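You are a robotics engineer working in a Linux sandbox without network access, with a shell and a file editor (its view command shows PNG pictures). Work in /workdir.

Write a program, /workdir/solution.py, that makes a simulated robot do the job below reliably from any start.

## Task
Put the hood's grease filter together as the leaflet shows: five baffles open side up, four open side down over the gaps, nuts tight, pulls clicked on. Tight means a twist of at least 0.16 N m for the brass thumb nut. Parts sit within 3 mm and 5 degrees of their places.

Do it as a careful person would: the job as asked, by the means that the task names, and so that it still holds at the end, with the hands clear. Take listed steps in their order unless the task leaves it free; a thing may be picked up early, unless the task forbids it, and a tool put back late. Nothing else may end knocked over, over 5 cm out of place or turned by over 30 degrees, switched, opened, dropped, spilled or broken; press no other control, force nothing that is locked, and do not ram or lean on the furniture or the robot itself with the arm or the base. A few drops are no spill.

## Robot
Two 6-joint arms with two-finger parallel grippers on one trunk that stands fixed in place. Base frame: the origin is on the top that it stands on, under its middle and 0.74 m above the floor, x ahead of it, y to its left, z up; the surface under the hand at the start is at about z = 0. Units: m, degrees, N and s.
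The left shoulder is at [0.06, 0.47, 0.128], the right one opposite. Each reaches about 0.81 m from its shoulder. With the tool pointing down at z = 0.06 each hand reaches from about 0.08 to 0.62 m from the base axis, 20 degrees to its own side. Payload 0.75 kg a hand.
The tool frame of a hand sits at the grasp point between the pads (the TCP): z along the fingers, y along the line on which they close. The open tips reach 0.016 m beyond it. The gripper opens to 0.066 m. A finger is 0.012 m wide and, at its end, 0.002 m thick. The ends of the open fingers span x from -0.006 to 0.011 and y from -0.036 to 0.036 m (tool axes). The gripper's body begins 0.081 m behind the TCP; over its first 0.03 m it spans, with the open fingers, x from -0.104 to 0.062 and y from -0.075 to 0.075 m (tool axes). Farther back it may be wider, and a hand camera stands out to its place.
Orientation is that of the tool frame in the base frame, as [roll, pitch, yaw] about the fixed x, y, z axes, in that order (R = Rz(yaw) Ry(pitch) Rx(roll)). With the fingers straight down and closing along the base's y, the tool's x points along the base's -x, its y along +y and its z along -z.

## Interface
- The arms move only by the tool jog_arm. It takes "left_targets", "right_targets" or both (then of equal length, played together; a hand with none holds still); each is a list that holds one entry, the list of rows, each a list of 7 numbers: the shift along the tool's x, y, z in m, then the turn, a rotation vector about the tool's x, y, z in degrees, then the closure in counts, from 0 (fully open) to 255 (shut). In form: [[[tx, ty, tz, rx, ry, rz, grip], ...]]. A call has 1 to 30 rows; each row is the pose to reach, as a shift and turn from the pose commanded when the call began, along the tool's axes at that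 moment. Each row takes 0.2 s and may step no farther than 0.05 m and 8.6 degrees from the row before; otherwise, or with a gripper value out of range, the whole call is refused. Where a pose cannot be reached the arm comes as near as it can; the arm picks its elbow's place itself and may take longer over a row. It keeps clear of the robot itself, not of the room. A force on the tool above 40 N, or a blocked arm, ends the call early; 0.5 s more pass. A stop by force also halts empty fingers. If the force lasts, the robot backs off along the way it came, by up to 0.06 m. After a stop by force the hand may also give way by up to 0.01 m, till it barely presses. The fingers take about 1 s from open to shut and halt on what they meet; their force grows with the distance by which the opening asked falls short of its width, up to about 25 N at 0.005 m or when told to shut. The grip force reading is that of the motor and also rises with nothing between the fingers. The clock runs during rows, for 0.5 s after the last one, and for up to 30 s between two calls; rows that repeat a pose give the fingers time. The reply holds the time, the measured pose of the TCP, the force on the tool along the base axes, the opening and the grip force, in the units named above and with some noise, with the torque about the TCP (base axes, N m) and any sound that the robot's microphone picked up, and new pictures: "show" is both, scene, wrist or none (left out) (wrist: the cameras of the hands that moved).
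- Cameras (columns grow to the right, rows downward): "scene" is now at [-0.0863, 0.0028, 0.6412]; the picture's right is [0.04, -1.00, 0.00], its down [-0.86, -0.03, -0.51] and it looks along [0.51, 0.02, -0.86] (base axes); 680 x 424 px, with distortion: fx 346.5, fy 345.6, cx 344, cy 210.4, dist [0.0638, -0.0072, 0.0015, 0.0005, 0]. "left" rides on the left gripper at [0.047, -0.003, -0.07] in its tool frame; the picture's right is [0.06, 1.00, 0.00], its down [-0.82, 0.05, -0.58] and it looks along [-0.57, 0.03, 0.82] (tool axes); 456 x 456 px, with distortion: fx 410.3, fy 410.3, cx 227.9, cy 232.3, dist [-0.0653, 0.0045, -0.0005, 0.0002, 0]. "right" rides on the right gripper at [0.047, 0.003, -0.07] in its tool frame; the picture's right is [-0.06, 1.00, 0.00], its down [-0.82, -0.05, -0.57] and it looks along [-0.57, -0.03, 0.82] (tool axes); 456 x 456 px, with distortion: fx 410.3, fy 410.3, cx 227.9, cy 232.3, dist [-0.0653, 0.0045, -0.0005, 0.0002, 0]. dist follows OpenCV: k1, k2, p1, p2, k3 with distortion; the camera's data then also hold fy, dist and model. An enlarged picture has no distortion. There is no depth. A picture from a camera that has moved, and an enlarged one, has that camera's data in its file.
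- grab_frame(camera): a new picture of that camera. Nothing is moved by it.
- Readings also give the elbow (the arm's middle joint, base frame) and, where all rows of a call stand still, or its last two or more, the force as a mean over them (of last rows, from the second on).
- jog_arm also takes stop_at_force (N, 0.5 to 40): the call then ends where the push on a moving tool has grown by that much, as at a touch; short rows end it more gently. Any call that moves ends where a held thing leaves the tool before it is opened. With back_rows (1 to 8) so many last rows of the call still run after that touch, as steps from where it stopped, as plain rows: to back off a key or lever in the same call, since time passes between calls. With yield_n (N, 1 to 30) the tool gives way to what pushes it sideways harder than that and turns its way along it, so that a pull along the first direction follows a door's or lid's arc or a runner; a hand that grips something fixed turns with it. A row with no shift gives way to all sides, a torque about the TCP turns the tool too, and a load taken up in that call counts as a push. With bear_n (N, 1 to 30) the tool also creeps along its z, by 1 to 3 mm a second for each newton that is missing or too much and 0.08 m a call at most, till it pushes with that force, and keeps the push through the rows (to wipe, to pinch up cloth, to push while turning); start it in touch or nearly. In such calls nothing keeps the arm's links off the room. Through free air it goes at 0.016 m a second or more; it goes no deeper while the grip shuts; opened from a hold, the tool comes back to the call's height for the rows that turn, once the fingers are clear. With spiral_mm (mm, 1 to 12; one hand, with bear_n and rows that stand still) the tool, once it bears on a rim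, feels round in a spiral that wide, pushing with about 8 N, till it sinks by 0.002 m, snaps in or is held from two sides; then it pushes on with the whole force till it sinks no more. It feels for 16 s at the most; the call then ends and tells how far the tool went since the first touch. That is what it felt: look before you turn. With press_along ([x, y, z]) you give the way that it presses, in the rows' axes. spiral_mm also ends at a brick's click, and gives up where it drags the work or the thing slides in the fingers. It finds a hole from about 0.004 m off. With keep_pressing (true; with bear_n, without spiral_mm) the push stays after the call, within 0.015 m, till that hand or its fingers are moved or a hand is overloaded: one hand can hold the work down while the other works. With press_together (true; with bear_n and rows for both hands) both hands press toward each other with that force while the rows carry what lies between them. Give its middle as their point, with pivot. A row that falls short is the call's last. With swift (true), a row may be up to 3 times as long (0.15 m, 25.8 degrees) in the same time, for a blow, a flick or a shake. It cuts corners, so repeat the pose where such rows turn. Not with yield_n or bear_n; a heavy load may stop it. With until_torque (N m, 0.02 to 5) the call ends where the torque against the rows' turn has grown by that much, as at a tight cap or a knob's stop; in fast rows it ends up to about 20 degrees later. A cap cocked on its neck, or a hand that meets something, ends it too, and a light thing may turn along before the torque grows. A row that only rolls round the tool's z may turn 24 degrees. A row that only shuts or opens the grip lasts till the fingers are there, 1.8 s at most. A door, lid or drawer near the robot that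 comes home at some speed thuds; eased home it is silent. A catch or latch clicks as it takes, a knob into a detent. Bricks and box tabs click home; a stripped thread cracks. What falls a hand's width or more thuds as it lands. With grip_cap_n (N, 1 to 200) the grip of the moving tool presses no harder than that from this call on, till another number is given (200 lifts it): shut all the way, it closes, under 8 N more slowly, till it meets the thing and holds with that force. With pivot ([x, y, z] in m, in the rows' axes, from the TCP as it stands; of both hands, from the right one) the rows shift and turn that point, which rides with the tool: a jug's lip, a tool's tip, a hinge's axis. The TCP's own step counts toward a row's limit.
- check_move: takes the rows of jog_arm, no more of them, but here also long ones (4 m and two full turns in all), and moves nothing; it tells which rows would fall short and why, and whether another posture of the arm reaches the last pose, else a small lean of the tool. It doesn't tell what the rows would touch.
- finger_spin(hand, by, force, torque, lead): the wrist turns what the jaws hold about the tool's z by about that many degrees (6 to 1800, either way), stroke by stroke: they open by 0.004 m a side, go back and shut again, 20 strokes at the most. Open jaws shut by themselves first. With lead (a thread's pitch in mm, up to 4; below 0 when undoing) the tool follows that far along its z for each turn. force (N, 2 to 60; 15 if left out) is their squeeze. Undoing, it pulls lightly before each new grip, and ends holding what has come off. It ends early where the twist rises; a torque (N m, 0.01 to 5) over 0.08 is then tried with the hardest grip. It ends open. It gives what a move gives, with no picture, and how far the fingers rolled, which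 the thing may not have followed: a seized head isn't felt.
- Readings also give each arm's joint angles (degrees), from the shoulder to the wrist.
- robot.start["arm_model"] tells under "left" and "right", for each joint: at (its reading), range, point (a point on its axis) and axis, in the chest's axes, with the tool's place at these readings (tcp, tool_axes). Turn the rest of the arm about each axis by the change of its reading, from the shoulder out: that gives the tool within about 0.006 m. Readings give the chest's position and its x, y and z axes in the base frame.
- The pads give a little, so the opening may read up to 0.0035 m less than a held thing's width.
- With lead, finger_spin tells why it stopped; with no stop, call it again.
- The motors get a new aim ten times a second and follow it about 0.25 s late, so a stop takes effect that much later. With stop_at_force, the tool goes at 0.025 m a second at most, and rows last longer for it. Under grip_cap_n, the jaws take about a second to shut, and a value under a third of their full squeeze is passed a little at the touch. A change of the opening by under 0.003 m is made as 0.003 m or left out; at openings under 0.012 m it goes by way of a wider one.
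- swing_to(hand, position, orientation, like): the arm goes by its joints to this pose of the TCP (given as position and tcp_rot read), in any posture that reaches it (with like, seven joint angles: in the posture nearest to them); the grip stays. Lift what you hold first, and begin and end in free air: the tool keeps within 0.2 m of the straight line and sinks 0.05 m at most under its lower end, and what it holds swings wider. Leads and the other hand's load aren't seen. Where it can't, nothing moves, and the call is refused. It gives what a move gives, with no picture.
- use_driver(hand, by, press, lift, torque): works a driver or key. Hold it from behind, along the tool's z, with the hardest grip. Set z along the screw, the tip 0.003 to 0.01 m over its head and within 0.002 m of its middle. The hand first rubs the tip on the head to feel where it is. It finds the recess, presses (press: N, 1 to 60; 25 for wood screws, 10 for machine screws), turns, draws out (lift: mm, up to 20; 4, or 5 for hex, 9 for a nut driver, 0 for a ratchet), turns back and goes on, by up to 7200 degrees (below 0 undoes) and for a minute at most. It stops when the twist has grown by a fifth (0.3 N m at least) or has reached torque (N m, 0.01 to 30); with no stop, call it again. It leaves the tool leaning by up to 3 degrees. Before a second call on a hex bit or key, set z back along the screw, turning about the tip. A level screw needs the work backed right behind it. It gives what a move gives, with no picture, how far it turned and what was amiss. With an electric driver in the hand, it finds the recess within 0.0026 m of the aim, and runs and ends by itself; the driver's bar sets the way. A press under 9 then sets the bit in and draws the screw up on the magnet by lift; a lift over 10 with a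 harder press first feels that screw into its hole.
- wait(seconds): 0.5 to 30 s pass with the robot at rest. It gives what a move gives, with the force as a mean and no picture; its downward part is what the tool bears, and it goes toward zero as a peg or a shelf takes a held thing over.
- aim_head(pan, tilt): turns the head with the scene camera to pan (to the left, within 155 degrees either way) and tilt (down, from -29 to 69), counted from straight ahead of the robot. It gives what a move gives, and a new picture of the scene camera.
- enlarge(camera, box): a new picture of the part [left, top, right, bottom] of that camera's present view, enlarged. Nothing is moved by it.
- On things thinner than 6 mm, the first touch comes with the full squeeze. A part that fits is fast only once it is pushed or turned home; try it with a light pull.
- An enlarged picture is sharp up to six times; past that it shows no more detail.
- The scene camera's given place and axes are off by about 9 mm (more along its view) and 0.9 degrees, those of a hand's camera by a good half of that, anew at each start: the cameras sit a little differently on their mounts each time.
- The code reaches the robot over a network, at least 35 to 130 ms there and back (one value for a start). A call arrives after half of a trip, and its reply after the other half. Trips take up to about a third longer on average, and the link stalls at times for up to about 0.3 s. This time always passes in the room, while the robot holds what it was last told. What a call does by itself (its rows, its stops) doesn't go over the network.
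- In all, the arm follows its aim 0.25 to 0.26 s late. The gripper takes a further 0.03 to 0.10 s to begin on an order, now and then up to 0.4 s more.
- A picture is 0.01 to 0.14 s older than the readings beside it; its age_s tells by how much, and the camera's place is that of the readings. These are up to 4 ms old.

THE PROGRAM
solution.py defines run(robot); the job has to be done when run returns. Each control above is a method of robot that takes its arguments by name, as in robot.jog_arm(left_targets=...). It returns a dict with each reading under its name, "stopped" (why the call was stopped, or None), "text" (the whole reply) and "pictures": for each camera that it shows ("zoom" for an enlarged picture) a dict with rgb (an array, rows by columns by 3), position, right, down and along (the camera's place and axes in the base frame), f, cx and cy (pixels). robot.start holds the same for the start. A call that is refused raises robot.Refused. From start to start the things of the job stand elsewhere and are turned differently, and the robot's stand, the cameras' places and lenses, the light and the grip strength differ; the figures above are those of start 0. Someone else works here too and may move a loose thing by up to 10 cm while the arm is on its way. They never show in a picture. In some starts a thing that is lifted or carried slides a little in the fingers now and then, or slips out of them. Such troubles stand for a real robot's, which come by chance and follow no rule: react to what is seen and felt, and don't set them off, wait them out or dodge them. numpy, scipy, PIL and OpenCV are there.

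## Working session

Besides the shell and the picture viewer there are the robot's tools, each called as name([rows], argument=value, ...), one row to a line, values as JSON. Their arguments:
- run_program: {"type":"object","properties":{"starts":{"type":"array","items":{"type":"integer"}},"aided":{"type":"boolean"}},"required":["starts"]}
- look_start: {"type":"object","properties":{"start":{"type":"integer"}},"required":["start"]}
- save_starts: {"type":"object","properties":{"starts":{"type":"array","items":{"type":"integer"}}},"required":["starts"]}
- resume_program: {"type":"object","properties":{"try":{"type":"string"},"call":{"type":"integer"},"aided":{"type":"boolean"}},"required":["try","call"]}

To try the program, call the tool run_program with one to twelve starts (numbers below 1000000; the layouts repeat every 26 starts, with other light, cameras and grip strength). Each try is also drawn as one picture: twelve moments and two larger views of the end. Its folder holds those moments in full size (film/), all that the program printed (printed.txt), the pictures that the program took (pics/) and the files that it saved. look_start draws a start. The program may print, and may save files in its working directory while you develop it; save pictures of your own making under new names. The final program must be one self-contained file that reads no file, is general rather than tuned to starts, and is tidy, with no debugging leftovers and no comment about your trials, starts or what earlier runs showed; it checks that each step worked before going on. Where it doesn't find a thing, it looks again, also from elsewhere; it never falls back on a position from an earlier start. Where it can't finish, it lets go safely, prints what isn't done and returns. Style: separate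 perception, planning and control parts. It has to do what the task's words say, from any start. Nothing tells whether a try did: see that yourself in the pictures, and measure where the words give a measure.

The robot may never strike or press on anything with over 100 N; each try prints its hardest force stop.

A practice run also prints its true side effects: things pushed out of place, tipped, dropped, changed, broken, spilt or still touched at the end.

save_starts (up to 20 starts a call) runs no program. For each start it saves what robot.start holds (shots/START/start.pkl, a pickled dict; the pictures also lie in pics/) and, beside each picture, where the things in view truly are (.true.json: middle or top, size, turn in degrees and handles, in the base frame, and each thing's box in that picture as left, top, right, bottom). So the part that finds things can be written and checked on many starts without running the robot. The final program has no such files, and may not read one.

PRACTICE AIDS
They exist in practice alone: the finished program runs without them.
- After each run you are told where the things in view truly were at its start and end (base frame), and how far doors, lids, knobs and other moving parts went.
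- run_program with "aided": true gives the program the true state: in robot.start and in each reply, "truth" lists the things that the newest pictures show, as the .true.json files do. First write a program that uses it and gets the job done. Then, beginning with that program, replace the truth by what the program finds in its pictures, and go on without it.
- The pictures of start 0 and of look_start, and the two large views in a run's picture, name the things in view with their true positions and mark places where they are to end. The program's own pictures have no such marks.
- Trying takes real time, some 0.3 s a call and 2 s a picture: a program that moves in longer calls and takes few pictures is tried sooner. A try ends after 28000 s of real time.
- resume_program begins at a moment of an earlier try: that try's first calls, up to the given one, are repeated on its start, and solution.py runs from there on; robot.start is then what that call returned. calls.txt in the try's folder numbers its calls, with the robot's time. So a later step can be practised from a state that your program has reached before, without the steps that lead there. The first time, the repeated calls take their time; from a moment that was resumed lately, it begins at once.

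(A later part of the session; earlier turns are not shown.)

```bash
cd /workdir; cat src/e_eyes.py src/f_finder.py
```

```text
# ======================================================================================
# Perception: the bench and the things on it
# ======================================================================================

class Thing(Body):
    """The frame, a part, a mat or the leaflet. Its parent is the hand that holds it or the frame that it sits in."""

    def __init__(self, belief, kind):
        super().__init__(belief, None, np.eye(4), spread(0, 0))
        self.kind, self.shape = kind, kind.shape
        self.found, self.setbacks = False, 0

    def set_loose(self, place, deviations):
        """Starts afresh from a pose in the room; the doubt is along its heading, across it and upward."""
        self.put(None, place, spread(0, 0))
        self.belief.loosen(self.block, deviations, place[:3, :3].T @ rot(Z * heading(place)))

    def misfit(self, target):
        """How far its ends are from those at a target pose: the most sideways, and the highest."""
        misses = carry(self.pose(), self.kind.ends) - carry(target, self.kind.ends)
        return float(np.hypot(misses[:, 0], misses[:, 1]).max()), float(misses[:, 2].max())


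class Relief:
    """The height of whatever stands on the table, as a grid."""

    CELL = 1.5 * MM
    CORNER, SIZE = np.array([-0.24, -0.9]), np.array([760, 1200])

    def __init__(self, solids):
        self.tight = np.zeros(self.SIZE, np.float32)
        for shape, place in solids:
            for planes, corners in shape.solids:
                normals = planes[:, :3] @ place[:3, :3].T
                self._add(normals, planes[:, 3] - normals @ place[:3, 3], carry(place, corners))
        self.roomy = cv2.dilate(self.tight, np.ones((5, 5)))

    def _cells(self, points):
        return ((points[..., :2] - self.CORNER) / self.CELL + 0.5).astype(int).clip(0, self.SIZE - 1)

    def _add(self, normals, offsets, corners):
        low, high = self._cells(corners.min(axis=0) - self.CELL), self._cells(corners.max(axis=0) + self.CELL) + 1
        xs, ys = (self.CORNER[k] + self.CELL * np.arange(low[k], high[k]) for k in (0, 1))
        offsets = offsets - 0.6 * self.CELL * np.hypot(normals[:, 0], normals[:, 1])
        room = -(xs[:, None, None] * normals[:, 0] + ys[:, None] * normals[:, 1] + offsets)
        up = normals[:, 2] > 1e-4
        top = (room[..., up] / normals[up, 2]).min(axis=2)
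        inside = (room[..., ~up] >= top[..., None] * normals[~up, 2]).all(axis=2)
        window = self.tight[low[0]:high[0], low[1]:high[1]]
        np.maximum(window, np.where(inside, np.minimum(top, corners[:, 2].max()), 0), out=window)

    def under(self, points, roomy=False):
        """The heights at these points; `roomy` counts in what stands a few millimetres beside them."""
        cells = self._cells(points)
        return (self.roomy if roomy else self.tight)[cells[..., 0], cells[..., 1]]

    def headroom(self, points, roomy=False):
        """How far the lowest of each set of points stays above it."""
        return (points[..., 2] - self.under(points, roomy)).min(axis=-1)


class Bench:
    """Everything that is known about the robot's arms and what stands around them."""

    def __init__(self, start):
        self.belief = Belief()
        self.hands = {side: Hand(self.belief, side, start) for side in SIDES}
        self.things = [Thing(self.belief, kind) for kind in KINDS for _ in range(kind.count)]
        self.frame, self.leaflet = self.things[:2]
        self.fixtures = [(HEAD_POLE, np.eye(4))]
        self.fixtures += [(ARM_BASE, shift(*hand.linkage.shoulder[:2])) for hand in self.hands.values()]

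    def found(self):
        return [thing for thing in self.things if thing.found]

    def missing(self, kind):
        return [thing for thing in self.things if thing.kind is kind and not thing.found]

    def loose(self, kind):
        return [thing for thing in self.found() if thing.kind is kind and thing.parent is None]

    def held(self, side):
        return next((thing for thing in self.found() if thing.parent is self.hands[side]), None)

    def relief(self, without=()):
        """The relief of all that is not held. The leaflet counts with a margin and with the wall behind it."""
        standing = [thing for thing in self.found() if thing not in without and not isinstance(thing.parent, Hand)]
        return Relief(self.fixtures + [(BACKDROP if thing is self.leaflet else thing.shape, thing.pose())
                                       for thing in standing])


class Eyes:
    """Takes pictures and corrects the belief by them."""

    def __init__(self, link, bench):
        self.link, self.bench, self.belief, self.hands = link, bench, bench.belief, bench.hands
        self.wide = View(link.reply["pictures"]["scene"])
        self.head = Body(self.belief, None, self.wide.reported, spread((4.5, 4.5, 8), 0.6))
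        for side, hand in self.hands.items():
            hand.read_view(View(link.reply["pictures"][side]))

    def from_hand(self, side):
        hand = self.hands[side]
        view = View(self.link.call("grab_frame", camera=side)["pictures"][side])
        hand.read_view(view)
        view.camera = hand.camera
        return view

    def aim_head(self, point):
        x, y, z = point - self.head.pose()[:3, 3]
        pan, tilt = math.atan2(point[1], point[0] + 0.12) / DEG, math.atan2(-z, math.hypot(x, y)) / DEG
        self.wide = View(self.link.call("aim_head", pan=pan, tilt=min(tilt, 68.0))["pictures"]["scene"])
        self.head.nominal = self.wide.reported

    def from_head(self, points, border=0.02):
        """An enlarged picture of the head's camera that holds these points."""
        if not self.wide.contains(self.wide.project(carry(inv(self.head.pose()), points)), 15).all():
            self.aim_head(points.mean(axis=0))
        local = carry(inv(self.head.pose()), points)
        pixels = self.wide.project(local)
        half = np.ptp(pixels, axis=0) / 2 + border * self.wide.focal / local[:, 2].mean()
        half = np.clip((half / self.wide.size).max(), 1 / 12, 0.45) * self.wide.size
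        middle = np.clip((pixels.min(axis=0) + pixels.max(axis=0)) / 2, half, self.wide.size - half)
        corners = np.r_[middle - half, middle + half].round().astype(int).tolist()
        view = View(self.link.call("enlarge", camera="scene", box=corners)["pictures"]["zoom"])
        self.head.nominal, view.camera = view.reported, self.head
        return view

    def blockers(self, view, thing, state=None):
        """The (shape, pose, margin) of whatever may hide a thing in a picture."""
        others = [other for other in self.bench.found() if thing not in (other, other.parent) and other.kind is not MATS]
        found = [(other.shape, other.pose(state), -0.12 * MM) for other in others]
        for hand in self.hands.values():
            solids = hand.solids(hand.joints, state)
            found.append((*solids[0], 1.5 * MM))
            if view.camera is not hand.camera:
                found += [(*solid, 5 * MM) for solid in solids[1:]]
        return found

    def fit(self, view, thing):
        """Fits a thing to a picture, together with the parts that sit in it."""
        shape = thing.shape.joined([(part.shape, part.local()) for part in self.bench.found() if part.parent is thing])
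        return self.belief.fit(view, view.camera, thing, shape, functools.partial(self.blockers, view, thing))

    def see(self, view, thing, least=0.55, jump=None):
        """Whether the picture shows the thing about where it is believed to be; if so, the belief learns from it.

        With `jump`, the thing may also have moved by about that much since it was last seen.
        """
        fit, before = self.fit(view, thing), self.belief.covariance.copy()
        if jump is not None and fit.extent > (45 if thing.kind is FRAMES else 0):
            thing.loosen(jump)
            other = self.fit(view, thing)
            if other.support >= least and other.merit > fit.merit + 0.8 * math.sqrt(other.extent):
                fit = other
            else:
                self.belief.covariance = before
        if fit.support >= least:
            self.belief.accept(fit)
        return fit.support >= least

    def see_fingers(self, view, side):
        """Finds where the hand's camera sits by the outline of the empty fingers."""
        hand = self.hands[side]
        fit = self.belief.fit(view, hand.camera, hand, finger_faces(round(hand.opening / MM)), lambda state: [])
        if fit.support >= 0.7:
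            self.belief.accept(fit)
        return fit.support >= 0.7
# ======================================================================================
# Perception: searching for things
# ======================================================================================

class Overhead:
    """A picture redrawn as a map of a level plane, with x along its columns and y along its rows."""

    CELL = 1.5 * MM
    XS, YS = np.arange(-0.08, 0.76, CELL), np.arange(-0.78, 0.78, CELL)

    def __init__(self, view, height):
        camera = view.camera.pose()
        self.eye = camera[:3, 3]
        points = np.dstack([*np.meshgrid(self.XS, self.YS), np.full((len(self.YS), len(self.XS)), height)])
        local = carry(inv(camera), points.reshape(-1, 3))
        pixels = view.project(local)
        seen = (view.contains(pixels) & (local[:, 2] > 0.05)).reshape(points.shape[:2])
        x, y, columns, rows = cv2.boundingRect(seen.astype(np.uint8))
        window = np.s_[y:y + max(rows, 1), x:x + max(columns, 1)]
        self.points, self.seen = points[window], seen[window].astype(np.uint8)
        grid = pixels.reshape(*seen.shape, 2)[window].astype(np.float32)
        blur = max(0.3, 0.4 * self.CELL * view.focal[0] / (self.eye[2] - height))
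        self.log = cv2.remap(cv2.GaussianBlur(view.log, (0, 0), blur), grid, None, cv2.INTER_LINEAR,
                             borderMode=cv2.BORDER_REPLICATE)

    def _inner(self, cells):
        square = np.ones((2 * cells + 1,) * 2, np.uint8)
        return cv2.erode(self.seen, square, borderType=cv2.BORDER_CONSTANT, borderValue=0)

    @staticmethod
    def _peaks(score, least):
        return zip(*np.nonzero((score > least) & (score == cv2.dilate(score, np.ones((13, 13))))))

    def spots(self, colour, least):
        """(score, point, yaw) of the nut-sized spots in which a mix of the colours stands out from all around."""
        value = self.log @ np.float32(colour)
        around = cv2.GaussianBlur(value, (0, 0), 1.5)
        ring = np.sort([np.roll(around, (round(15 * math.cos(a)), round(15 * math.sin(a))), (0, 1))
                        for a in np.arange(8) * math.pi / 4], axis=0)
        score = (cv2.GaussianBlur(value, (0, 0), 3.5) - ring[-2]) * self._inner(15)
        return [(score[cell], self.points[cell], 0.0) for cell in self._peaks(score, least)]

    def rectangles(self, outlines, least):
        """(score, point, yaw) of the places where edges form rectangles of these sizes about one middle."""
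        field = cv2.GaussianBlur(edge_field(self.log), (0, 0), 0.8) * self._inner(3)[..., None]
        half, run, sides = math.ceil(norm(outlines[0]) / 2 / self.CELL), np.linspace(-0.5, 0.5, 400), []
        for length, width in outlines:
            end_share = max(0.3, width / (length + width))
            sides += [(np.c_[run * length, np.full(400, s * width / 2)], end_share - 1) for s in (1, -1)]
            sides += [(np.c_[np.full(400, s * length / 2), run * width], end_share) for s in (1, -1)]
        yaws, scores = np.arange(-90, 90, 2) * DEG, []
        for yaw in yaws:
            kernel = np.zeros((2 * half + 1,) * 2, np.float32)
            for points, weight in sides:
                columns, rows = (points @ rot(Z * yaw)[:2, :2].T / self.CELL + half).round().astype(int).T
                np.add.at(kernel, (rows, columns), weight / 800 / len(outlines))
            along = field @ np.float32([math.cos(2 * yaw), math.sin(2 * yaw)])
            scores.append(cv2.filter2D(along, -1, kernel, borderType=cv2.BORDER_CONSTANT))
        score, best = np.max(scores, axis=0), np.argmax(scores, axis=0)
        return [(score[cell], self.points[cell], yaws[best[cell]]) for cell in self._peaks(score, least)]

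    def candidates(self, kind):
        if kind is NUTS:
            return self.spots((0, 1, -1), 0.18)
        if kind is PULLS:
            return self.spots((0, -2, 1), 0.35)
        return self.rectangles(kind.outlines, 0.35)


class Finder:
    """Finds missing things: it lists likely places in pictures and tries each way of lying on a closer one."""

    TILES = [box((x - 0.2, x + 0.2), (y - 0.28, y + 0.28), (0,)) for y in (0.5, 0.17, -0.17, -0.5) for x in (0.2, 0.5)]

    def __init__(self, eyes):
        self.eyes, self.bench = eyes, eyes.bench
        self.refuted = []

    def search(self, kinds, areas, least):
        """Searches these areas of the table with the head's camera."""
        if any(map(self.bench.missing, kinds)):
            maps = [Overhead(self.eyes.from_head(area, 0.0), 20 * MM) for area in areas]
            for kind in kinds:
                self._verify(kind, maps, least)

    def search_view(self, kinds, view, least):
        """Searches a picture of a hand's camera."""
        for kind in kinds:
            self._verify(kind, [Overhead(view, 20 * MM)], least, view)

    def find_leaflet(self):
        """The leaflet stands behind the frame. If it doesn't show, that place is kept clear of all the same."""
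        leaflet, (x, y, _) = self.bench.leaflet, self.bench.frame.pose()[:3, 3]
        leaflet.put(None, shift(x + 0.16, y), spread((12, 15, 0.5), (0.05, 1.5, 2)))
        self.eyes.see(self.eyes.from_head(carry(leaflet.pose(), LEAFLET.corners), 0.03), leaflet, 0.5)
        leaflet.found = True

    def lose(self, thing):
        """Notes that a thing isn't where it was believed to be."""
        self.refuted.append((thing.kind, thing.pose()[:3, 3]))
        thing.found = False
        thing.set_loose(thing.pose(), spread(0, 0))

    def confirm(self, view, thing, least):
        """Whether a closer picture shows a loose part as believed, and not the other way up."""
        place, relief = thing.pose(), self.bench.relief([thing])
        places = [place] + [place @ INVERTED] * (len(thing.kind.rests) > 1)
        fit, place = self._best(view, thing, places, relief, 4)
        self._suppose(thing, place, relief, 4)
        if fit.support >= least:
            self.bench.belief.accept(fit)
        return fit.support >= least

    def _verify(self, kind, maps, least, close_view=None):
        if not self.bench.missing(kind):
            return
        candidates = [(*candidate, overhead.eye) for overhead in maps for candidate in overhead.candidates(kind)]
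        candidates.sort(key=lambda candidate: self._doubt(kind, candidate[1]) - candidate[0])
        tried, relief, budget = [], self.bench.relief(), 6 + 2 * len(self.bench.missing(kind))
        for _, point, yaw, eye in candidates:
            if len(tried) == budget or not self.bench.missing(kind):
                break
            thing = self.bench.missing(kind)[0]
            places = [self._lying(kind, rest, yaw, eye, point, relief) for rest in kind.rests]
            if (any(norm(offset(inv(place) @ places[0]) * [1, 1, 1, 0.1, 0.1, 0.1]) < 10 * MM for place in tried)
                    or self._hidden(eye, point) or self._known(kind, places[0], eye, point)):
                continue
            tried.append(places[0])
            view = close_view or self.eyes.from_head(carry(places[0], kind.shape.corners), 0.025)
            scatter = 8 if kind in (FRAMES, MATS) else 5
            fit, place = self._best(view, thing, places, relief, scatter)
            self._suppose(thing, place, relief, scatter)
            place = thing.pose(self.bench.belief.mean + fit.modes @ fit.unknowns)
            if fit.support - min(0.25, 2 * self._overlap(kind, place)) >= least - 0.2 * (kind is MATS):
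                self.bench.belief.accept(fit)
                thing.found, relief = True, self.bench.relief()

    def _doubt(self, kind, point):
        return 0.15 * sum(other is kind and norm((point - place)[:2]) < 25 * MM for other, place in self.refuted)

    def _hidden(self, eye, point):
        solids = self.bench.fixtures[1:] + [(LEAFLET, self.bench.leaflet.pose())] * self.bench.leaflet.found
        solids += [solid for hand in self.bench.hands.values() for solid in hand.solids(hand.joints)]
        outside = [(shape, inv(place)) for shape, place in solids if shape.distance(carry(inv(place), [eye]))[0] > 0.01]
        return any(shape.hides(carry(back, [eye])[0], carry(back, [point]))[0] for shape, back in outside)

    def _known(self, kind, place, eye, point):
        """Whether a candidate is something that was found before."""
        if kind.is_round:
            ray = unit(point - eye)
            return any(norm(np.cross(other.pose()[:3, 3] - eye, ray)) < 13 * MM
                       for other in self.bench.found() if other.kind.is_round)
        return self._overlap(kind, place, 20 * MM) > 0.4

    def _overlap(self, kind, place, reach=0.0):
        """The largest share of a thing at this pose that lies within another, or at most `reach` above it."""
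        points, shares = carry(place, kind.shape.skin(8 * MM) * [0.97, 0.9, 0.7]), [0.0]
        for other in self.bench.found():
            local = carry(inv(other.pose()), points)
            if other.kind is FRAMES:
                shares.append((FRAME.distance(local) < reach / 4).mean())
            elif other.kind is not MATS or kind is MATS:
                low, high = other.shape.corners.min(axis=0), other.shape.corners.max(axis=0)
                shares.append(((local > low - reach * Z) & (local < high + reach * Z)).all(axis=1).mean())
        return max(shares)

    @staticmethod
    def _level(kind, place, relief):
        """The height on which a thing at this pose would balance, and whether anything under it is higher."""
        if not kind.mass:
            return 0.0, False
        reach = 5 * MM if kind.is_round else kind.ends[1, 0]
        line = place[:3, 3] + np.outer(np.linspace(-reach, reach, 41), rot(Z * heading(place))[:, 0])
        heights = relief.under(line).reshape(-1)
        halves = heights[:21].max(), heights[20:].max()
        return float(min(halves)), bool(np.ptp(halves) > 2 * MM or min(halves) > 12 * MM)

    def _lying(self, kind, rest, yaw, eye, point, relief):
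        """The pose of a thing that shows at a point of an overhead map and lies in this way on what is under it."""
        corners = carry(rest, kind.shape.corners)[:, 2]
        showing = 9 * MM if kind.is_round else min(np.ptp(corners), 28 * MM)
        for level in np.arange(40, -1, -1) * MM:
            x, y, _ = eye + (point - eye) * (eye[2] - level - showing) / (eye[2] - point[2])
            place = kind.resting(rest, x, y, level, yaw)
            if level <= max(self._level(kind, place, relief)[0] + 0.5 * MM, 15 * MM * (kind is BARS)):
                break
        return place

    def _suppose(self, thing, place, relief, scatter_mm):
        """Sets a thing at a pose, with as much doubt about its height and tilt as what it lies on leaves."""
        uneven = self._level(thing.kind, place, relief)[1]
        tilted = abs(place[2, 2]) < math.cos(8 * DEG)
        if thing.kind.is_round:
            height, turns = (3, (10, 10, 18)) if tilted else (3, (7, 7, 0.1)) if uneven else (0.5, (1, 1, 0.1))
        else:
            height, turns = (4, (3, 2.5, 2)) if uneven or tilted else (0.4 if thing.kind.mass else 0.05, (0.05, 0.05, 2))
        lengthwise = scatter_mm * (1.8 if thing.kind in (BAFFLES, BARS) else 1)
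        thing.set_loose(place, spread((lengthwise, scatter_mm, 5 if thing.kind is BARS else height), turns))

    def _best(self, view, thing, places, relief, scatter_mm):
        """The best fit among several poses, of which the first is the likeliest, and that pose."""
        fits = []
        for place in places:
            self._suppose(thing, place, relief, scatter_mm)
            fits.append(self.eyes.fit(view, thing))
        best = int(np.argmax([fit.merit - 1.8 * min(k, 3) for k, fit in enumerate(fits)]))
        return fits[best], places[best]
```

```bash
cd /workdir; cat src/g_planner.py src/h_arm.py
```

```text
# ======================================================================================
# Planning
# ======================================================================================

OTHER = dict(zip(SIDES, SIDES[::-1]))
HOPELESS = 1000.0
WIDE_PLAY, NARROW_PLAY = 14 * MM, 8 * MM


class Setback(Exception):
    """A step didn't work out. The job goes on from what is seen afterwards."""


class Holds:
    """For one arm and a part at one pose, the cheapest way to hold it with each of some grips.

    `cost` is per grip. `tool` is the tool's pose for it, and `place` the one of the part's equivalent poses that
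    goes with it. A part that is picked up may be taken at a slant, since it turns as the fingers shut.
    """

    SLANTS = np.radians([0, -7, 7, -14, 14])

    def __init__(self, hand, kind, place, grips, relief, picking=False, most_tilt=38 * DEG):
        slants = self.SLANTS if picking else self.SLANTS[:1]
        places = place @ kind.symmetries
        tools = places[:, None] @ grips[:, None, None] @ np.array([about(PINCH, turn(X, a)) for a in slants])
        tilt = np.arccos(np.clip(-tools[..., 2, 2], -1, 1))
        cost = np.where(tilt <= most_tilt, (tilt / (24 * DEG)) ** 2 + (slants / (10 * DEG)) ** 2, HOPELESS)
        cost[cost < HOPELESS] += self._strain(hand, tools[cost < HOPELESS])
        opening = kind.width + (WIDE_PLAY if picking else NARROW_PLAY)
        cost[cost < HOPELESS] += hindrance(relief, tools[cost < HOPELESS], opening)
        rows = np.arange(len(grips))
        spin, slant = np.unravel_index(cost.reshape(len(grips), -1).argmin(axis=1), cost.shape[1:])
        self.tool, self.place = tools[rows, spin, slant], places[spin]
        self.cost = cost[rows, spin, slant] + (kind.mass * 9.81 * grips[:, 0, 3] / 0.04) ** 2

    @staticmethod
    def _strain(hand, tools):
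        """The cost of joints near their ends at these poses, above them and on the way in."""
        leeway = np.minimum(hand.leeway(tools), hand.leeway(shift(z=0.03) @ tools))
        leeway[:, 2] += 3 * DEG * (leeway[:, 2] > 0)
        leeway = np.minimum(leeway.min(axis=1), np.delete(hand.leeway(tools @ shift(z=-0.06)), 2, axis=1).min(axis=1))
        roll = np.abs(hand.joints_for(tools)[:, 5])
        return np.where(leeway > 0, 0.6 * (1 - leeway / (6 * DEG)).clip(0) + 0.03 * roll, HOPELESS)


def hindrance(relief, tools, opening):
    """The cost of coming close to other things with the hand at each of these poses."""
    probes = hand_probes(round(opening / MM))
    points = carry(tools, probes) - np.outer(probes[:, 2] < -45 * MM, Z * 8 * MM)
    tight, roomy = relief.headroom(points), relief.headroom(points, roomy=True)
    return np.where(tight > -2.5 * MM, 0.5 * (0.5 - tight / MM).clip(0) + 1.0 * (roomy < -2.5 * MM), HOPELESS)


def can_share(kind, grips, others):
    """Whether two hands can hold a part together, for each grip, each other grip and each of the part's symmetries.

    They come from opposite sides, with the fingers apart or crossed.
    """
    first, second = grips[:, None, None], (kind.symmetries @ others[:, None])[None]
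    facing, along = ((first[..., :3, k] * second[..., :3, k]).sum(axis=-1) for k in (2, 1))
    apart = np.linalg.norm(carry(first, [PINCH]) - carry(second, [PINCH]), axis=-1)[..., 0]
    return (facing < -0.45) & ((apart > 28 * MM) | (np.abs(along) < 0.15))


class Ways:
    """The costs of getting a part of one kind to a seat: directly, from hand to hand, or set down in between."""

    HANDOVER, RELAY = 4.0, 3.0

    def __init__(self, bench, kind, grips):
        self.bench, self.kind, self.grips, self.relief = bench, kind, grips, bench.relief()
        self.sharing = np.where(can_share(kind, grips, grips).any(axis=2), self.HANDOVER, HOPELESS)
        if kind.is_round:
            self.sharing += 2 + 3 * (1 + np.outer(grips[:, 2, 2], grips[:, 2, 2]))
        self.spots = [(self.holds(place, self.relief), self.holds(place, self.relief, picking=True))
                      for place in self._free_places()]

    def holds(self, place, relief, **options):
        return {side: Holds(hand, self.kind, place, self.grips, relief, **options)
                for side, hand in self.bench.hands.items()}

    def _free_places(self):
        """Poses on level, empty spots: some between the arms, and some before each of them."""
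        kind, chosen = self.kind, []
        half = np.abs(kind.shape.corners[:, :2]).max(axis=0) + 12 * MM
        footprint = np.array([(x, y, 0) for x in np.linspace(-half[0], half[0], math.ceil(half[0] / (4 * MM)))
                              for y in np.linspace(-half[1], half[1], 7)])
        yaws = [0] if kind.is_round else [0, math.pi / 2]
        places = np.array([flat(x, y, 0, yaw) for x in np.arange(0.11, 0.46, 0.012)
                           for y in np.arange(-0.42, 0.42, 0.012) for yaw in yaws])
        heights = self.relief.under(carry(places, footprint))
        places[:, 2, 3] = heights.max(axis=1)
        free = (np.ptp(heights, axis=1) < MM) & (places[:, 2, 3] < 11 * MM)
        free &= (np.abs(carry(inv(self.bench.frame.pose()), places[:, :3, 3])[:, :2]) > 0.14).any(axis=1)
        places = places[free]
        for anchor in [(0.22, 0.0)] * (6 if kind.is_round else 2) + [(0.3, 0.27), (0.3, -0.27)]:
            if len(places):
                chosen.append(places[np.linalg.norm(places[:, :2, 3] - anchor, axis=1).argmin()])
                places = places[np.linalg.norm(places[:, :2, 3] - chosen[-1][:2, 3], axis=1) > 0.03]
        return [kind.resting(rest, *place[:3, 3], heading(place)) for place in chosen
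                for rest in kind.rests[:1 if kind.is_round else 2]]

    def _unseen(self, hand):
        """The cost of grips with which the hand's camera sees neither end of the part."""
        ends = carry(np.linalg.inv(self.grips @ hand.camera.nominal), self.kind.ends)
        return 2.0 * ~(np.abs(ends[..., 1]) < 0.5 * ends[..., 2]).any(axis=1)

    def to(self, seat):
        """For each side and grip, what it costs to go on directly, by the other hand, and by way of each spot."""
        at_seat = self.holds(self.bench.frame.pose() @ seat.above(0), self.relief, most_tilt=32 * DEG)
        direct = {side: 1.5 * at_seat[side].cost + self._unseen(hand) for side, hand in self.bench.hands.items()}
        best = direct
        for _ in range(3):
            onward = [self.RELAY + min((picks[side].cost + best[side]).min() for side in SIDES) for _, picks in self.spots]
            options = {side: np.array([direct[side], (self.sharing + best[OTHER[side]]).min(axis=1),
                                       *(puts[side].cost + rest for (puts, _), rest in zip(self.spots, onward))])
                       for side in SIDES}
            best = {side: options[side].min(axis=0) for side in SIDES}
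        return options, at_seat


class Planner:
    """Chooses which part goes where, by which hand and way."""

    def __init__(self, bench):
        self.bench, self.hands = bench, bench.hands
        self.random = np.random.default_rng(0)
        turns = Rotation.random(8000, random_state=0).as_matrix()
        self.meeting_poses = np.array([pose(self.random.uniform((0.18, -0.1, 0.16), (0.36, 0.1, 0.28)), r) for r in turns])

    def _whim(self, thing, count):
        """Random costs that grow with a thing's setbacks, so that what failed isn't simply repeated."""
        return self.random.random(count) * thing.setbacks

    def next_pick(self, seats, later_seats):
        """The seat to fill next, the part for it, the side, and the tool's pose and the part's pose for the pick.

        The parts are shared out over the seats of later steps too.
        """
        kind = seats[0].kind
        things, wanted = self.bench.loose(kind), seats + [seat for seat in later_seats if seat.kind is kind]
        ways = Ways(self.bench, kind, kind.grips)
        onward = np.array([[ways.to(seat)[0][side].min(axis=0) for side in SIDES] for seat in wanted])
        picks = [ways.holds(thing.pose(), self.bench.relief([thing]), picking=True) for thing in things]
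        taking = np.array([[holds[side].cost + self._whim(thing, len(kind.grips)) + thing.setbacks for side in SIDES]
                           for thing, holds in zip(things, picks)])
        total = (taking[:, None] + onward[None]).reshape(len(things), len(wanted), -1)
        cheapest = total.min(axis=2).clip(max=HOPELESS)
        pairs = zip(*linear_sum_assignment(cheapest + 100 * (np.arange(len(wanted)) >= len(seats))))
        cost, i, j = min((cheapest[i, j], i, j) for i, j in pairs if j < len(seats))
        if cost >= HOPELESS:
            i, j = np.unravel_index(cheapest[:, :len(seats)].argmin(), (len(things), len(seats)))
        if cheapest[i, j] >= HOPELESS:
            raise Setback(f"no {kind.name} can be taken and brought to its seat")
        side, grip = divmod(int(total[i, j].argmin()), len(kind.grips))
        holds = picks[i][SIDES[side]]
        return wanted[j], things[i], SIDES[side], holds.tool[grip], holds.place[grip]

    def next_move(self, side, thing, seat):
        """What to do with a held part: ("seat", its pose there), ("pass", meeting) or ("set down", its pose)."""
        kind, grip = thing.kind, inv(thing.local())
        ways = Ways(self.bench, kind, np.array([*kind.grips, grip]))
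        options, at_seat = ways.to(seat)
        costs = options[side][:, -1]
        costs[2:] = np.minimum(costs[2:], [HOPELESS / 2 + puts[side].cost[-1] for puts, _ in ways.spots])
        for choice in np.argsort(costs):
            if costs[choice] >= HOPELESS:
                break
            if choice == 0:
                return "seat", at_seat[side].place[-1]
            if choice > 1:
                return "set down", ways.spots[choice - 2][0][side].place[-1]
            taking = (ways.sharing[-1] + options[OTHER[side]].min(axis=0))[:-1]
            meeting = self._meeting(side, thing, [kind.grips[k] for k in np.argsort(taking)[:12] if taking[k] < HOPELESS])
            if meeting:
                return "pass", meeting
        raise Setback(f"there is no way on with the {kind.name} in the {side} hand")

    def spot(self, side, thing):
        """The pose at which a held part is most easily set down."""
        ways = Ways(self.bench, thing.kind, inv(thing.local())[None])
        holds = min((puts[side] for puts, _ in ways.spots), key=lambda holds: holds.cost[0], default=None)
        if holds is None or holds.cost[0] >= HOPELESS:
            raise Setback(f"there is no place to set the {thing.kind.name} down")
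        return holds.place[0]

    def _meeting(self, side, thing, grips):
        """For passing a part on: the giver's tool pose, a symmetry of the part and the taker's grip; or None."""
        kind, held, relief = thing.kind, inv(thing.local()), self.bench.relief()
        giver, taker = self.hands[side], self.hands[OTHER[side]]
        probes = hand_probes(round((kind.width + WIDE_PLAY) / MM))
        for grip in grips:
            found = []
            for spin in kind.symmetries[can_share(kind, held[None], grip[None])[0, 0]]:
                between_hands = inv(held) @ spin @ grip
                points = carry(between_hands, probes)
                if min(fingers(round(kind.width / MM)).distance(points).min(), GRIPPER.distance(points).min() - 0.01) < 2.5 * MM:
                    continue
                giving, taking = self.meeting_poses, self.meeting_poses @ between_hands
                leeway = np.min([hand.leeway(tools @ shift(z=-back)).min(axis=1) for back in (0, 0.08)
                                 for hand, tools in ((giver, giving), (taker, taking))], axis=0)
                effort = sum(np.abs(hand.joints_for(tools)[:, [3, 5]]).sum(axis=1)
                             for hand, tools in ((giver, giving), (taker, taking)))
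                cost = 3 * (1 - leeway / (20 * DEG)).clip(0) + 0.25 * effort + 8 * giving[:, 2, 3]
                for k in np.argsort(np.where(leeway > 4 * DEG, cost, np.inf))[:min(40, (leeway > 4 * DEG).sum())]:
                    points = np.vstack([carry(giving[k], probes), carry(taking[k], probes),
                                        carry(giving[k] @ thing.local(), kind.shape.corners)])
                    if relief.headroom(points, roomy=True) > 0.04:
                        found.append((cost[k], giving[k], spin, grip))
                        break
            if found:
                return min(found, key=lambda option: option[0])[1:]
        return None

    def frame_pull(self):
        """How to draw the frame closer, so that the far studs are in easy reach: side, grip and way, or None."""
        frame, relief = self.bench.frame, self.bench.relief([self.bench.frame])
        for way in np.arange(40, 9, -3) * MM:
            end = frame.pose() @ shift(-way)
            swept = carry(end, [(-0.136 - s, y, 0) for s in np.arange(-way, 0.012, 0.003) for y in np.arange(-0.144, 0.145, 0.003)])
            studs = end @ np.array([shift(-0.121, y, 0.054) @ turn(Y, math.pi) for y in (-0.1, 0.1)])
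            waists = np.max([np.where(hand.leeway(studs)[:, 2] > 0, hand.leeway(studs)[:, 0], 0) for hand in self.hands.values()], axis=0)
            if relief.under(swept).max() > 0 or waists.min() < 2.5 * DEG or end[0, 3] < 0.3:
                continue
            costs = np.array([sum(Holds(hand, FRAMES, place, FRAMES.grips, relief).cost for place in (frame.pose(), end))
                              for hand in self.hands.values()])
            side, grip = np.unravel_index(costs.argmin(), costs.shape)
            if costs.min() < HOPELESS:
                return SIDES[side], FRAMES.grips[grip], way
        return None

    def upright_hand(self, point, opening, without):
        """The side that comes down on a point most nearly upright, and the range of roll that is free there."""
        relief, options = self.bench.relief(without), []
        for side, hand in self.hands.items():
            joints = hand.joints_for(hand.leaned(pose(point, turn(Y, math.pi))))
            rolls = np.arange(-168, 169, 6) * DEG
            tools = np.array([hand.links(np.r_[joints[:5], roll])[2] for roll in rolls])
            free = (hindrance(relief, tools, opening) < HOPELESS) & (hand.linkage.leeway(joints)[:5].min() > 0)
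            runs = [[roll for _, roll in run] for ok, run in itertools.groupby(zip(free, rolls), lambda pair: pair[0]) if ok]
            if runs:
                run = max(runs, key=len)
                options.append((-tools[0, 2, 2] + 1e-4 * len(run), side, (run[0], run[-1])))
        if not options:
            raise Setback("neither hand can come down on the place")
        return max(options)[1:]

    def viewpoint(self, side, point, distance, yaws, lean):
        """A tool pose at which the hand's camera looks at a point, or at the nearest place that it can."""
        hand = self.hands[side]
        tools = np.array([turn(Z, yaw) @ turn(Y, math.pi + lean) for yaw in yaws])
        cameras = tools @ hand.camera.nominal
        ideal = point - distance * cameras[:, :3, 2] - cameras[:, :3, 3]
        home = np.array([0.27, 0.6 * hand.linkage.shoulder[1], ideal[0, 2]])
        tools = np.array([pose(at + share * (home - at), tool) for share in np.linspace(0, 1, 30) for at, tool in zip(ideal, tools)])
        clear = self.bench.relief().headroom(carry(tools, hand_probes(66)), roomy=True) > 0.04
        return tools[np.argmax(clear & (hand.leeway(tools).min(axis=1) > 3 * DEG))]

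    def path(self, side, start, goal):
        """Joint angles that lead from start to goal clear of the things, the leaflet and the other arm."""
        hand, other = self.hands[side], self.hands[OTHER[side]]
        relief, probes = self.bench.relief(), hand_probes(round(hand.opening / MM))[::2]
        solids = other.solids(other.joints)
        if self.bench.held(side):
            probes = np.vstack([probes, carry(self.bench.held(side).local(), self.bench.held(side).shape.skin(15 * MM))])
        if self.bench.held(other.side):
            solids.append((self.bench.held(other.side).shape, self.bench.held(other.side).pose()))

        def room(joints):
            points = carry(hand.links(joints)[2], probes)
            return min(relief.headroom(points, roomy=True), *(shape.distance(carry(inv(at), points)).min() for shape, at in solids))

        def stretch(a, b):
            return list(np.linspace(a, b, 2 + int(np.abs((b - a) * [1, 1, 1, 0.5, 0.5, 0.35]).max() / (1.5 * DEG)))[1:])

        needed = min(25 * MM, room(start) - 2 * MM, room(goal) - 2 * MM)
        for attempt in range(400):
            via = (start + goal) / 2 + self.random.normal(size=6) * min(attempt, 100) * 0.008 * np.array([0.6, 0.5, 0.7, 1, 1, 2])
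            via = via.clip(hand.linkage.lowest, hand.linkage.highest) if attempt else via
            path = stretch(start, via) + stretch(via, goal)
            if all(room(path[k]) >= needed for k in self.random.permutation(len(path))):
                return path
        raise Setback(f"there is no free way for the {side} arm")
# ======================================================================================
# Control: one arm
# ======================================================================================

class Link:
    """Passes calls to the robot and their readings to the hands."""

    def __init__(self, robot, hands):
        self.robot, self.hands, self.reply = robot, hands, robot.start

    def call(self, name, **arguments):
        try:
            reply = getattr(self.robot, name)(**arguments)
        except self.robot.Refused as refusal:
            raise Setback(f"{name} was refused: {refusal}") from refusal
        if "left_position" in reply:
            self.reply = reply
            for hand in self.hands.values():
                hand.read(reply)
        return reply


class Arm:
    """Moves one arm. Its joints are soft and rub, so each command allows for the sag and friction expected.

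    `goal` holds the joint angles at which it is meant to be, and `aim` the pose last commanded for them.
    """

    ROW_SHIFT, ROW_TURN, ROW_ROLL = 0.042, 7.4 * DEG, 23 * DEG

    def __init__(self, link, hand):
        self.link, self.hand, self.side = link, hand, hand.side
        self.closure, self.load = 0, 0.0
        self.bias = np.zeros(6)
        self.lose_track()

    def softness(self, joints):
        """How far each joint rests beyond its command, and by how much friction can hold it to either side."""
        torques = self.hand.linkage.weight_torques(joints, self.load)
        sag = np.radians([0, 0.133, 0.16, 0.6, 0.6, 0] * torques) + self.bias
        return sag, np.radians([0.13, 0.15 + 0.07 * abs(torques[1]), 0.4, 0.17, 0.25, 0.15])

    def lose_track(self):
        """Guesses the commanded pose from the readings, after a call that went its own way."""
        self.goal = self.hand.joints
        self.aim = self.hand.linkage.tool(self.goal - self.softness(self.goal)[0])
        self.tracked = False

    def regain_track(self):
        """Sets the commanded pose outright. The tool has to be in free air."""
        angles = Rotation.from_matrix(self.aim[:3, :3]).as_euler("xyz", degrees=True)
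        self.link.call("swing_to", hand=self.side, position=self.aim[:3, 3].tolist(), orientation=angles.tolist(),
                       like=self.link.reply[self.side + "_joint angles"])
        self.tracked = True

    def _jog(self, steps, **options):
        rows = [[*map(float, step[:3]), *(float(angle) / DEG for angle in step[3:]), self.closure] for step in steps]
        reply = self.link.call("jog_arm", **{self.side + "_targets": [rows]}, **options)
        return reply["stopped"] or ("out of reach" if "out of reach" in reply["text"] else None)

    def _play(self, commands):
        """Sends joint commands as rows."""
        for first in range(0, len(commands), 22):
            poses = [self.hand.linkage.tool(joints) for joints in commands[first:first + 22]]
            stopped = self._jog([offset(inv(self.aim) @ p) for p in poses])
            if stopped:
                self.lose_track()
                raise Setback(f"the {self.side} arm stopped: {stopped}")
            self.aim = poses[-1]

    def follow(self, path, pace=1.0):
        """Runs along a list of joint angles, with a gentle start and stop."""
        path = np.vstack([self.goal, *path])
        steps = [gap(a, b) for a, b in itertools.pairwise(map(self.hand.linkage.tool, path))]
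        rows = np.cumsum([0] + [1e-6 + max(norm(s[:3]) / self.ROW_SHIFT, norm(s[3:]) / self.ROW_TURN) for s in steps])
        count = math.ceil(rows[-1] / pace) + 2
        speeds = np.minimum(np.minimum(np.arange(count) + 1, count - np.arange(count)), 3)
        marks = np.cumsum(np.r_[0, speeds]) / speeds.sum() * rows[-1]
        points = np.column_stack([np.interp(marks, rows, angles) for angles in path.T])
        commands = []
        for before, joints in itertools.pairwise(points):
            sag, friction = self.softness(joints)
            commands.append(joints - sag + friction * np.tanh((joints - before) / (0.03 * DEG)))
        self.goal = path[-1]
        self._play(commands)

    def intended(self):
        """The true pose at which the tool is meant to be."""
        return self.hand.links(self.goal)[2]

    def slide(self, *targets, pace=0.5):
        """Moves the tool along straight lines through true poses."""
        path = []
        for start, end in itertools.pairwise([self.intended(), *targets]):
            step = gap(start, end)
            count = math.ceil(max(norm(step[:3]) / (10 * MM), norm(step[3:]) / (3 * DEG), 0.1))
            path += [self.hand.joints_for(self.hand.leaned(moved(start, step * (k + 1) / count))) for k in range(count)]
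        self.follow(path, pace)

    def learn_sag(self):
        """Takes in by how much the joints missed their goal. The tool has to be in free air."""
        self.bias += 0.6 * np.clip(self.hand.joints - self.goal, -0.8 * DEG, 0.8 * DEG)
        self.goal = self.hand.joints

    def roll(self, angle, **options):
        """Rolls the tool about its own axis. Returns whether it was stopped on the way."""
        count = math.ceil(abs(angle) / self.ROW_ROLL)
        stopped = self._jog([np.r_[0, 0, 0, 0, 0, share] for share in np.linspace(0, angle, count + 1)[1:]], **options)
        if stopped:
            self.aim, self.tracked = self.hand.reading, False
            self.goal = np.r_[self.goal[:5], self.hand.joints[5]]
        else:
            self.aim = self.aim @ turn(Z, angle)
            self.goal = self.goal + [0, 0, 0, 0, 0, angle]
        return bool(stopped)

    def twist(self):
        """The torque that resists a forward roll, in N m, with the wrist's own friction."""
        return -float(self.hand.reading[:3, 2] @ self.link.reply[self.side + "_ft_torque"])

    def ask_opening(self, width):
        """Sets the opening that the next rows ask for."""
        self.closure = int(np.clip(round(255 * (1 - width / FULL_OPENING)), 0, 255))

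    def open_to(self, width):
        self.ask_opening(width)
        if self._jog([np.zeros(6)]):
            self.lose_track()
```

```bash
cd /workdir; cat src/i_skills.py
```

```text
# ======================================================================================
# Control: the steps of the work
# ======================================================================================

class Skills:
    """The handling steps. Each looks before it acts, checks its result and raises a Setback if that is wrong."""

    SLIDE_IN_HAND = spread((6, 0.3, 4), (0.5, 5, 0.5))
    FRAME_NUDGE = spread((5, 5, 0), (0, 0, 1.2))
    PARK = np.radians([58, -5, 100, 0, 85, 0])
    WANTED_TWIST, LEAST_TWIST = 0.25, 0.19

    def __init__(self, link, bench, eyes, finder, planner):
        self.link, self.bench, self.eyes, self.finder, self.planner = link, bench, eyes, finder, planner
        self.arms = {side: Arm(link, hand) for side, hand in bench.hands.items()}
        self.frame = bench.frame

    # --- getting about

    def travel(self, side, joints):
        arm = self.arms[side]
        if not arm.tracked:
            arm.regain_track()
        arm.follow(self.planner.path(side, arm.goal, joints))

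    def parked(self, side):
        return np.abs(self.arms[side].goal - self.PARK * [self.arms[side].hand.linkage.outward, 1, 1, 1, 1, 1]).max() < 3 * DEG

    def park(self, side):
        if not self.parked(side):
            self.travel(side, self.PARK * [self.arms[side].hand.linkage.outward, 1, 1, 1, 1, 1])

    def go_to(self, side, tool):
        """Brings a hand to a pose in free air, with the other arm out of the way."""
        hand = self.arms[side].hand
        self.park(OTHER[side])
        self.travel(side, hand.joints_for(hand.leaned(tool)).clip(hand.linkage.lowest, hand.linkage.highest))

    def rise(self, side, back=0.0):
        """Draws the tool back along its own axis by `back`, and then up until it is above everything."""
        arm = self.arms[side]
        drawn = arm.intended() @ shift(z=-back)
        arm.slide(drawn, shift(z=max(0.0, 0.105 - drawn[2, 3])) @ drawn)

    def get_clear(self, side):
        """Gets a hand into free air from wherever a setback has left it."""
        arm, thing = self.arms[side], self.bench.held(side)
        if thing and not self.grips(side, thing.kind):
            self.finder.lose(thing)
            thing, arm.load = None, 0.0
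        if not thing and arm.closure == 255:
            arm.open_to(max(arm.hand.opening + NARROW_PLAY, 0.04))
        if not self.parked(side):
            self.rise(side, 0.0 if thing else 0.05)

    # --- looking

    def see_frame(self, view):
        """Follows the frame, which the work may push about a little."""
        self.frame.loosen(spread((0.2, 0.2, 0), (0, 0, 0.05)))
        return self.eyes.see(view, self.frame, 0.45, self.FRAME_NUDGE)

    def overview(self, *things):
        """A picture of the head's camera that holds these things."""
        return self.eyes.from_head(np.vstack([carry(thing.pose(), thing.shape.corners) for thing in things]), 0.015)

    def grips(self, side, kind):
        """Whether the shut fingers stand as far apart as they do on a part of this kind."""
        return -4 * MM < self.arms[side].hand.opening - kind.width < 3 * MM

    def watch(self, side, thing, *others):
        """Looks at a held part, which may have slid in the fingers, and at the frame.

        If things are named, the head looks too, at those.
        """
        if not self.grips(side, thing.kind):
            raise Setback(f"the {thing.kind.name} has left the {side} hand")
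        for view in [self.eyes.from_hand(side)] + [self.overview(*others) for _ in others[:1]]:
            self.see_frame(view)
            self.eyes.see(view, thing, 0.5, self.SLIDE_IN_HAND)

    # --- picking up

    def _close_on(self, side, thing, grip):
        """Goes in to a grip with a last look on the way, shuts the fingers and takes the part as held."""
        arm, hand = self.arms[side], self.arms[side].hand
        arm.slide(thing.pose() @ grip @ shift(z=-0.028))
        if not self.eyes.see(self.eyes.from_hand(side), thing, 0.5, spread((4, 4, 1), (1, 1, 2))):
            raise Setback(f"the {thing.kind.name} doesn't show between the fingers")
        arm.learn_sag()
        arm.slide(thing.pose() @ grip, pace=0.25)
        x, _, z, _, pitch, _ = offset(inv(hand.pose()) @ thing.pose() @ grip)
        arm.open_to(0.0)
        if not self.grips(side, thing.kind):
            raise Setback(f"the {side} hand missed the {thing.kind.name}")
        square = turn(X, math.atan(grip[1, 2] / grip[1, 1]))
        thing.put(hand, nudge([x, 0, z, 0, pitch, 0]) @ inv(grip @ about(PINCH, square)), spread((1, 0.4, 1), (0.7, 1, 0.5)))
        arm.load = thing.kind.mass

    def pick(self, side, thing, tool, place):
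        """Picks a part up. Returns False, with the hand above it, if it lies so differently that the plan is void."""
        arm, spin = self.arms[side], inv(thing.pose()) @ place
        arm.ask_opening(thing.kind.width + WIDE_PLAY)
        self.go_to(side, tool @ shift(z=-0.09))
        thing.set_loose(thing.pose() @ spin, spread(0, 0))
        if not self.finder.confirm(self.eyes.from_hand(side), thing, max(0.5, 0.7 - 0.07 * thing.setbacks)):
            self.finder.lose(thing)
            raise Setback(f"the {thing.kind.name} isn't where it was")
        change = gap(place, thing.pose())
        if norm(change[:3]) > 8 * MM or norm(change[3:]) > (10 + 5 * thing.setbacks) * DEG:
            thing.setbacks += 0.5
            return False
        self._close_on(side, thing, inv(place) @ tool)
        self.rise(side)
        self.watch(side, thing)
        return True

    def pass_on(self, side, thing, giving, spin, grip):
        """Hands a part to the other hand."""
        taker = self.arms[OTHER[side]]
        self.go_to(side, giving)
        self.watch(side, thing, thing)
        thing.put(thing.parent, thing.local() @ spin, spread(1.5, 1))
        taker.ask_opening(thing.kind.width + WIDE_PLAY + 4 * MM)
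        self.travel(taker.side, taker.hand.joints_for(thing.pose() @ grip @ shift(z=-0.075)))
        taker.learn_sag()
        if not self.eyes.see(self.eyes.from_hand(taker.side), thing, 0.5, spread(4, 2)):
            raise Setback(f"the {thing.kind.name} doesn't show to the other hand")
        self._close_on(taker.side, thing, grip)
        giver = self.arms[side]
        giver.open_to(thing.kind.width + WIDE_PLAY + 4 * MM)
        giver.load = 0.0
        giver.slide(giver.intended() @ shift(z=-0.075))
        self.park(side)
        self.watch(taker.side, thing)

    # --- putting down

    def _let_go(self, side, thing):
        arm, place = self.arms[side], thing.pose()
        arm.open_to(thing.kind.width + NARROW_PLAY)
        arm.load = 0.0
        thing.set_loose(place, spread((2, 2, 1.5), 1))
        self.rise(side, 0.04)

    def set_down(self, side, thing, place):
        """Lays a held part on a free spot."""
        arm = self.arms[side]
        self.go_to(side, shift(z=0.075) @ place @ inv(thing.local()))
        self.watch(side, thing)
        arm.slide(shift(z=0.012) @ place @ inv(thing.local()))
        self.watch(side, thing, thing)
        arm.learn_sag()
        arm.slide(shift(z=-MM) @ place @ inv(thing.local()), pace=0.15)
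        self._let_go(side, thing)
        thing.set_loose(place, spread((3, 3, 0.5), 1))

    def lay_in(self, side, thing, seat, place):
        """Lowers a held part into its seat. Returns False if it has slid so far that the plan is void."""
        arm, spin = self.arms[side], inv(self.frame.pose() @ seat.above(0)) @ place

        def goal(height):
            return self.frame.pose() @ seat.above(height) @ spin

        def tool(height):
            return goal(height) @ inv(thing.local())

        def sinks_to(height):
            arm.slide(tool(height), pace=0.1)
            self.watch(side, thing)
            if thing.misfit(goal(height))[1] > 3.5 * MM:
                arm.slide(*(shift(r * math.cos(a), r * math.sin(a)) @ tool(height)
                            for r, a in zip([2.5 * MM] * 8 + [0], np.arange(9) * math.pi / 4)), pace=0.05)
                self.watch(side, thing)
            return thing.misfit(goal(height))[1] <= 3.5 * MM

        hover = seat.entry + 5 * MM
        self.go_to(side, tool(max(hover + 0.03, 0.09 - goal(0)[2, 3])))
        for _ in range(3):
            self.watch(side, thing)
            if arm.hand.leeway(np.array([tool(0), tool(hover)])).min() < -0.5 * DEG:
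                self.rise(side)
                return False
            for attempt in range(4):
                arm.slide(tool(hover), pace=0.3)
                self.watch(side, thing, *[thing, self.frame] * (attempt == 0))
                arm.learn_sag()
                if thing.misfit(goal(hover))[0] < (0.8 + 0.2 * attempt) * MM:
                    break
            if (seat.entry < 12 * MM or sinks_to(seat.entry - 8 * MM)) and sinks_to(-1.5 * MM):
                break
            arm.slide(shift(z=hover + 2 * MM) @ arm.intended())
        else:
            raise Setback(f"the {seat.name} doesn't go into its seat")
        self._let_go(side, thing)
        if not self.sits(side, thing, seat, seat.above(0) @ spin):
            raise Setback(f"the {seat.name} doesn't lie in its seat")
        seat.thing = thing
        return True

    def sits(self, side, thing, seat, local):
        """Whether the hand's and the head's camera show a part at this pose in the frame. If not, it counts as loose."""
        thing.put(self.frame, local, spread((0.6, 0.6, 0.5), 0.3))
        seen = False
        for view in (self.eyes.from_hand(side), self.overview(self.frame)):
            self.see_frame(view)
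            jump = spread((3, 3, 5), 8) if thing.kind.is_round else spread((2.5, 2.5, 8), (4, 3, 1))
            seen = self.eyes.see(view, thing, 0.42, jump) or seen
        aside, above = thing.misfit(self.frame.pose() @ local)
        if seen and aside < max(seat.caught, 4 * MM) and above < seat.caught:
            thing.put(self.frame, local, spread(0.5, 0.3))
            return True
        thing.set_loose(thing.pose(), spread(2, 2))
        if not seen:
            self.finder.lose(thing)
        return False

    # --- work on the frame

    def draw_frame(self, side, grip, way):
        """Draws the frame towards the robot by its near rail."""
        arm = self.arms[side]
        arm.ask_opening(FRAMES.width + WIDE_PLAY + 4 * MM)
        self.go_to(side, self.frame.pose() @ grip @ shift(z=-0.08))
        if not self.see_frame(self.eyes.from_hand(side)):
            raise Setback("the frame doesn't show")
        arm.slide(self.frame.pose() @ grip)
        arm.open_to(0.0)
        start, backward = arm.hand.pose(), -self.frame.pose()[:3, 0]
        for _ in range(2):
            left = way - gap(start, arm.hand.pose())[:3] @ backward
            arm.slide(pose(backward * np.clip(left, 0, way)) @ arm.intended(), pace=0.2)
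        self.frame.set_loose(pose(gap(start, arm.hand.pose())[:3] * [1, 1, 0]) @ self.frame.pose(), spread((4, 4, 0.05), (0.05, 0.05, 2)))
        arm.slide(arm.hand.pose())
        arm.open_to(FRAMES.width + WIDE_PLAY + 4 * MM)
        self.rise(side, 0.04)
        self.see_frame(self.overview(self.frame))
        self.see_frame(self.eyes.from_hand(side))

    def _upright(self, side, point, roll):
        """The tool's pose, as upright as can be, with its axis through a point 12 mm ahead of it, at this roll."""
        hand = self.arms[side].hand
        tool = hand.leaned(pose(point + 12 * MM * Z, turn(Y, math.pi)))
        tool = hand.links(np.r_[hand.joints_for(tool)[:5], roll])[2]
        return pose(point - 12 * MM * tool[:3, 2], tool)

    def screw(self, seat):
        """Runs a nut down its stud, stroke by stroke, and tightens it."""
        nut, opening = seat.thing, NUTS.width + 11 * MM

        def centre():
            return (self.frame.pose() @ seat.place)[:3, 3] + 3 * MM * Z

        side, (first, last) = self.planner.upright_hand(centre() + 12 * MM * Z, opening, [nut])
        arm, stroke = self.arms[side], min(270, (last - first - 45 * DEG) // (45 * DEG) * 45) * DEG
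        arm.ask_opening(opening)
        self.go_to(side, self._upright(side, centre() + 0.045 * Z, first))
        self.see_frame(self.eyes.from_hand(side))
        arm.slide(self._upright(side, centre() + 0.02 * Z, first))
        self.see_frame(self.eyes.from_hand(side))
        arm.learn_sag()
        frictions, turned, twist = [0.04], 0.0, 0.0
        for count in itertools.count():
            if count % 3 == 0:
                self.see_frame(self.eyes.from_hand(side))
                arm.slide(self._upright(side, centre(), first), pace=0.2)
            arm.open_to(0.0)
            if not self.grips(side, NUTS):
                seat.thing = None
                self.finder.lose(nut)
                raise Setback("the thumb nut isn't on its stud")
            if arm.roll(stroke, until_torque=0.06):
                twist = self._tighten(arm, last, np.median(frictions))
            else:
                frictions.append(arm.twist())
            turned += arm.goal[5] - first
            arm.open_to(opening)
            if twist >= self.LEAST_TWIST or turned > 12 * 2 * math.pi:
                break
            arm.roll(first - arm.goal[5])
        self.rise(side, 0.03)
        if not self.sits(side, nut, seat, seat.place) or twist < self.LEAST_TWIST:
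            nut.found = True
            nut.put(self.frame, seat.above(0), spread((0.6, 0.6, 3), 0.3))
            raise Setback("the thumb nut isn't tight on its bar")
        seat.done = True

    def _tighten(self, arm, last_roll, friction):
        """Turns on in small steps until the nut holds the wanted twist. Returns the highest twist reached."""
        highest = arm.twist() - friction
        for _ in range(10):
            if highest >= self.WANTED_TWIST or arm.goal[5] > last_roll - 2 * DEG:
                break
            arm.follow([arm.goal + [0, 0, 0, 0, 0, min(max((self.WANTED_TWIST - highest) * 50, 3), 8) * DEG]])
            highest = max(highest, arm.twist() - friction)
        arm.follow([arm.goal - [0, 0, 0, 0, 0, 3 * DEG]])
        return highest

    def press(self, seat):
        """Pushes a pull down with the shut fingertips until it is heard to snap on."""
        pull = seat.thing

        def tool(height):
            top = (self.frame.pose() @ seat.place)[:3, 3] + (14 * MM + height) * Z
            return self._upright(side, top, roll) @ shift(-FINGER_MIDDLE, 0, -4 * MM)

        side, rolls = self.planner.upright_hand(pull.pose()[:3, 3] + 0.03 * Z, 0.0, [pull])
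        arm, roll = self.arms[side], np.clip(self.arms[side].goal[5], *rolls)
        arm.ask_opening(0.0)
        self.go_to(side, tool(0.04))
        for height in (0.012, 0.005):
            self.see_frame(self.eyes.from_hand(side))
            arm.learn_sag()
            arm.slide(tool(height), pace=0.3)
        for depth in np.arange(4, 29, 3) * MM:
            arm.slide(tool(-depth), pace=0.1)
            seat.done = any(sound in self.link.reply["text"] for sound in ("snap", "click"))
            if seat.done:
                break
        arm.slide(tool(0.02))
        arm.ask_opening(FULL_OPENING)
        self.rise(side)
        if not self.sits(side, pull, seat, seat.place) and not seat.done:
            seat.thing = None
        if not seat.done:
            raise Setback("the pull didn't snap on")
```

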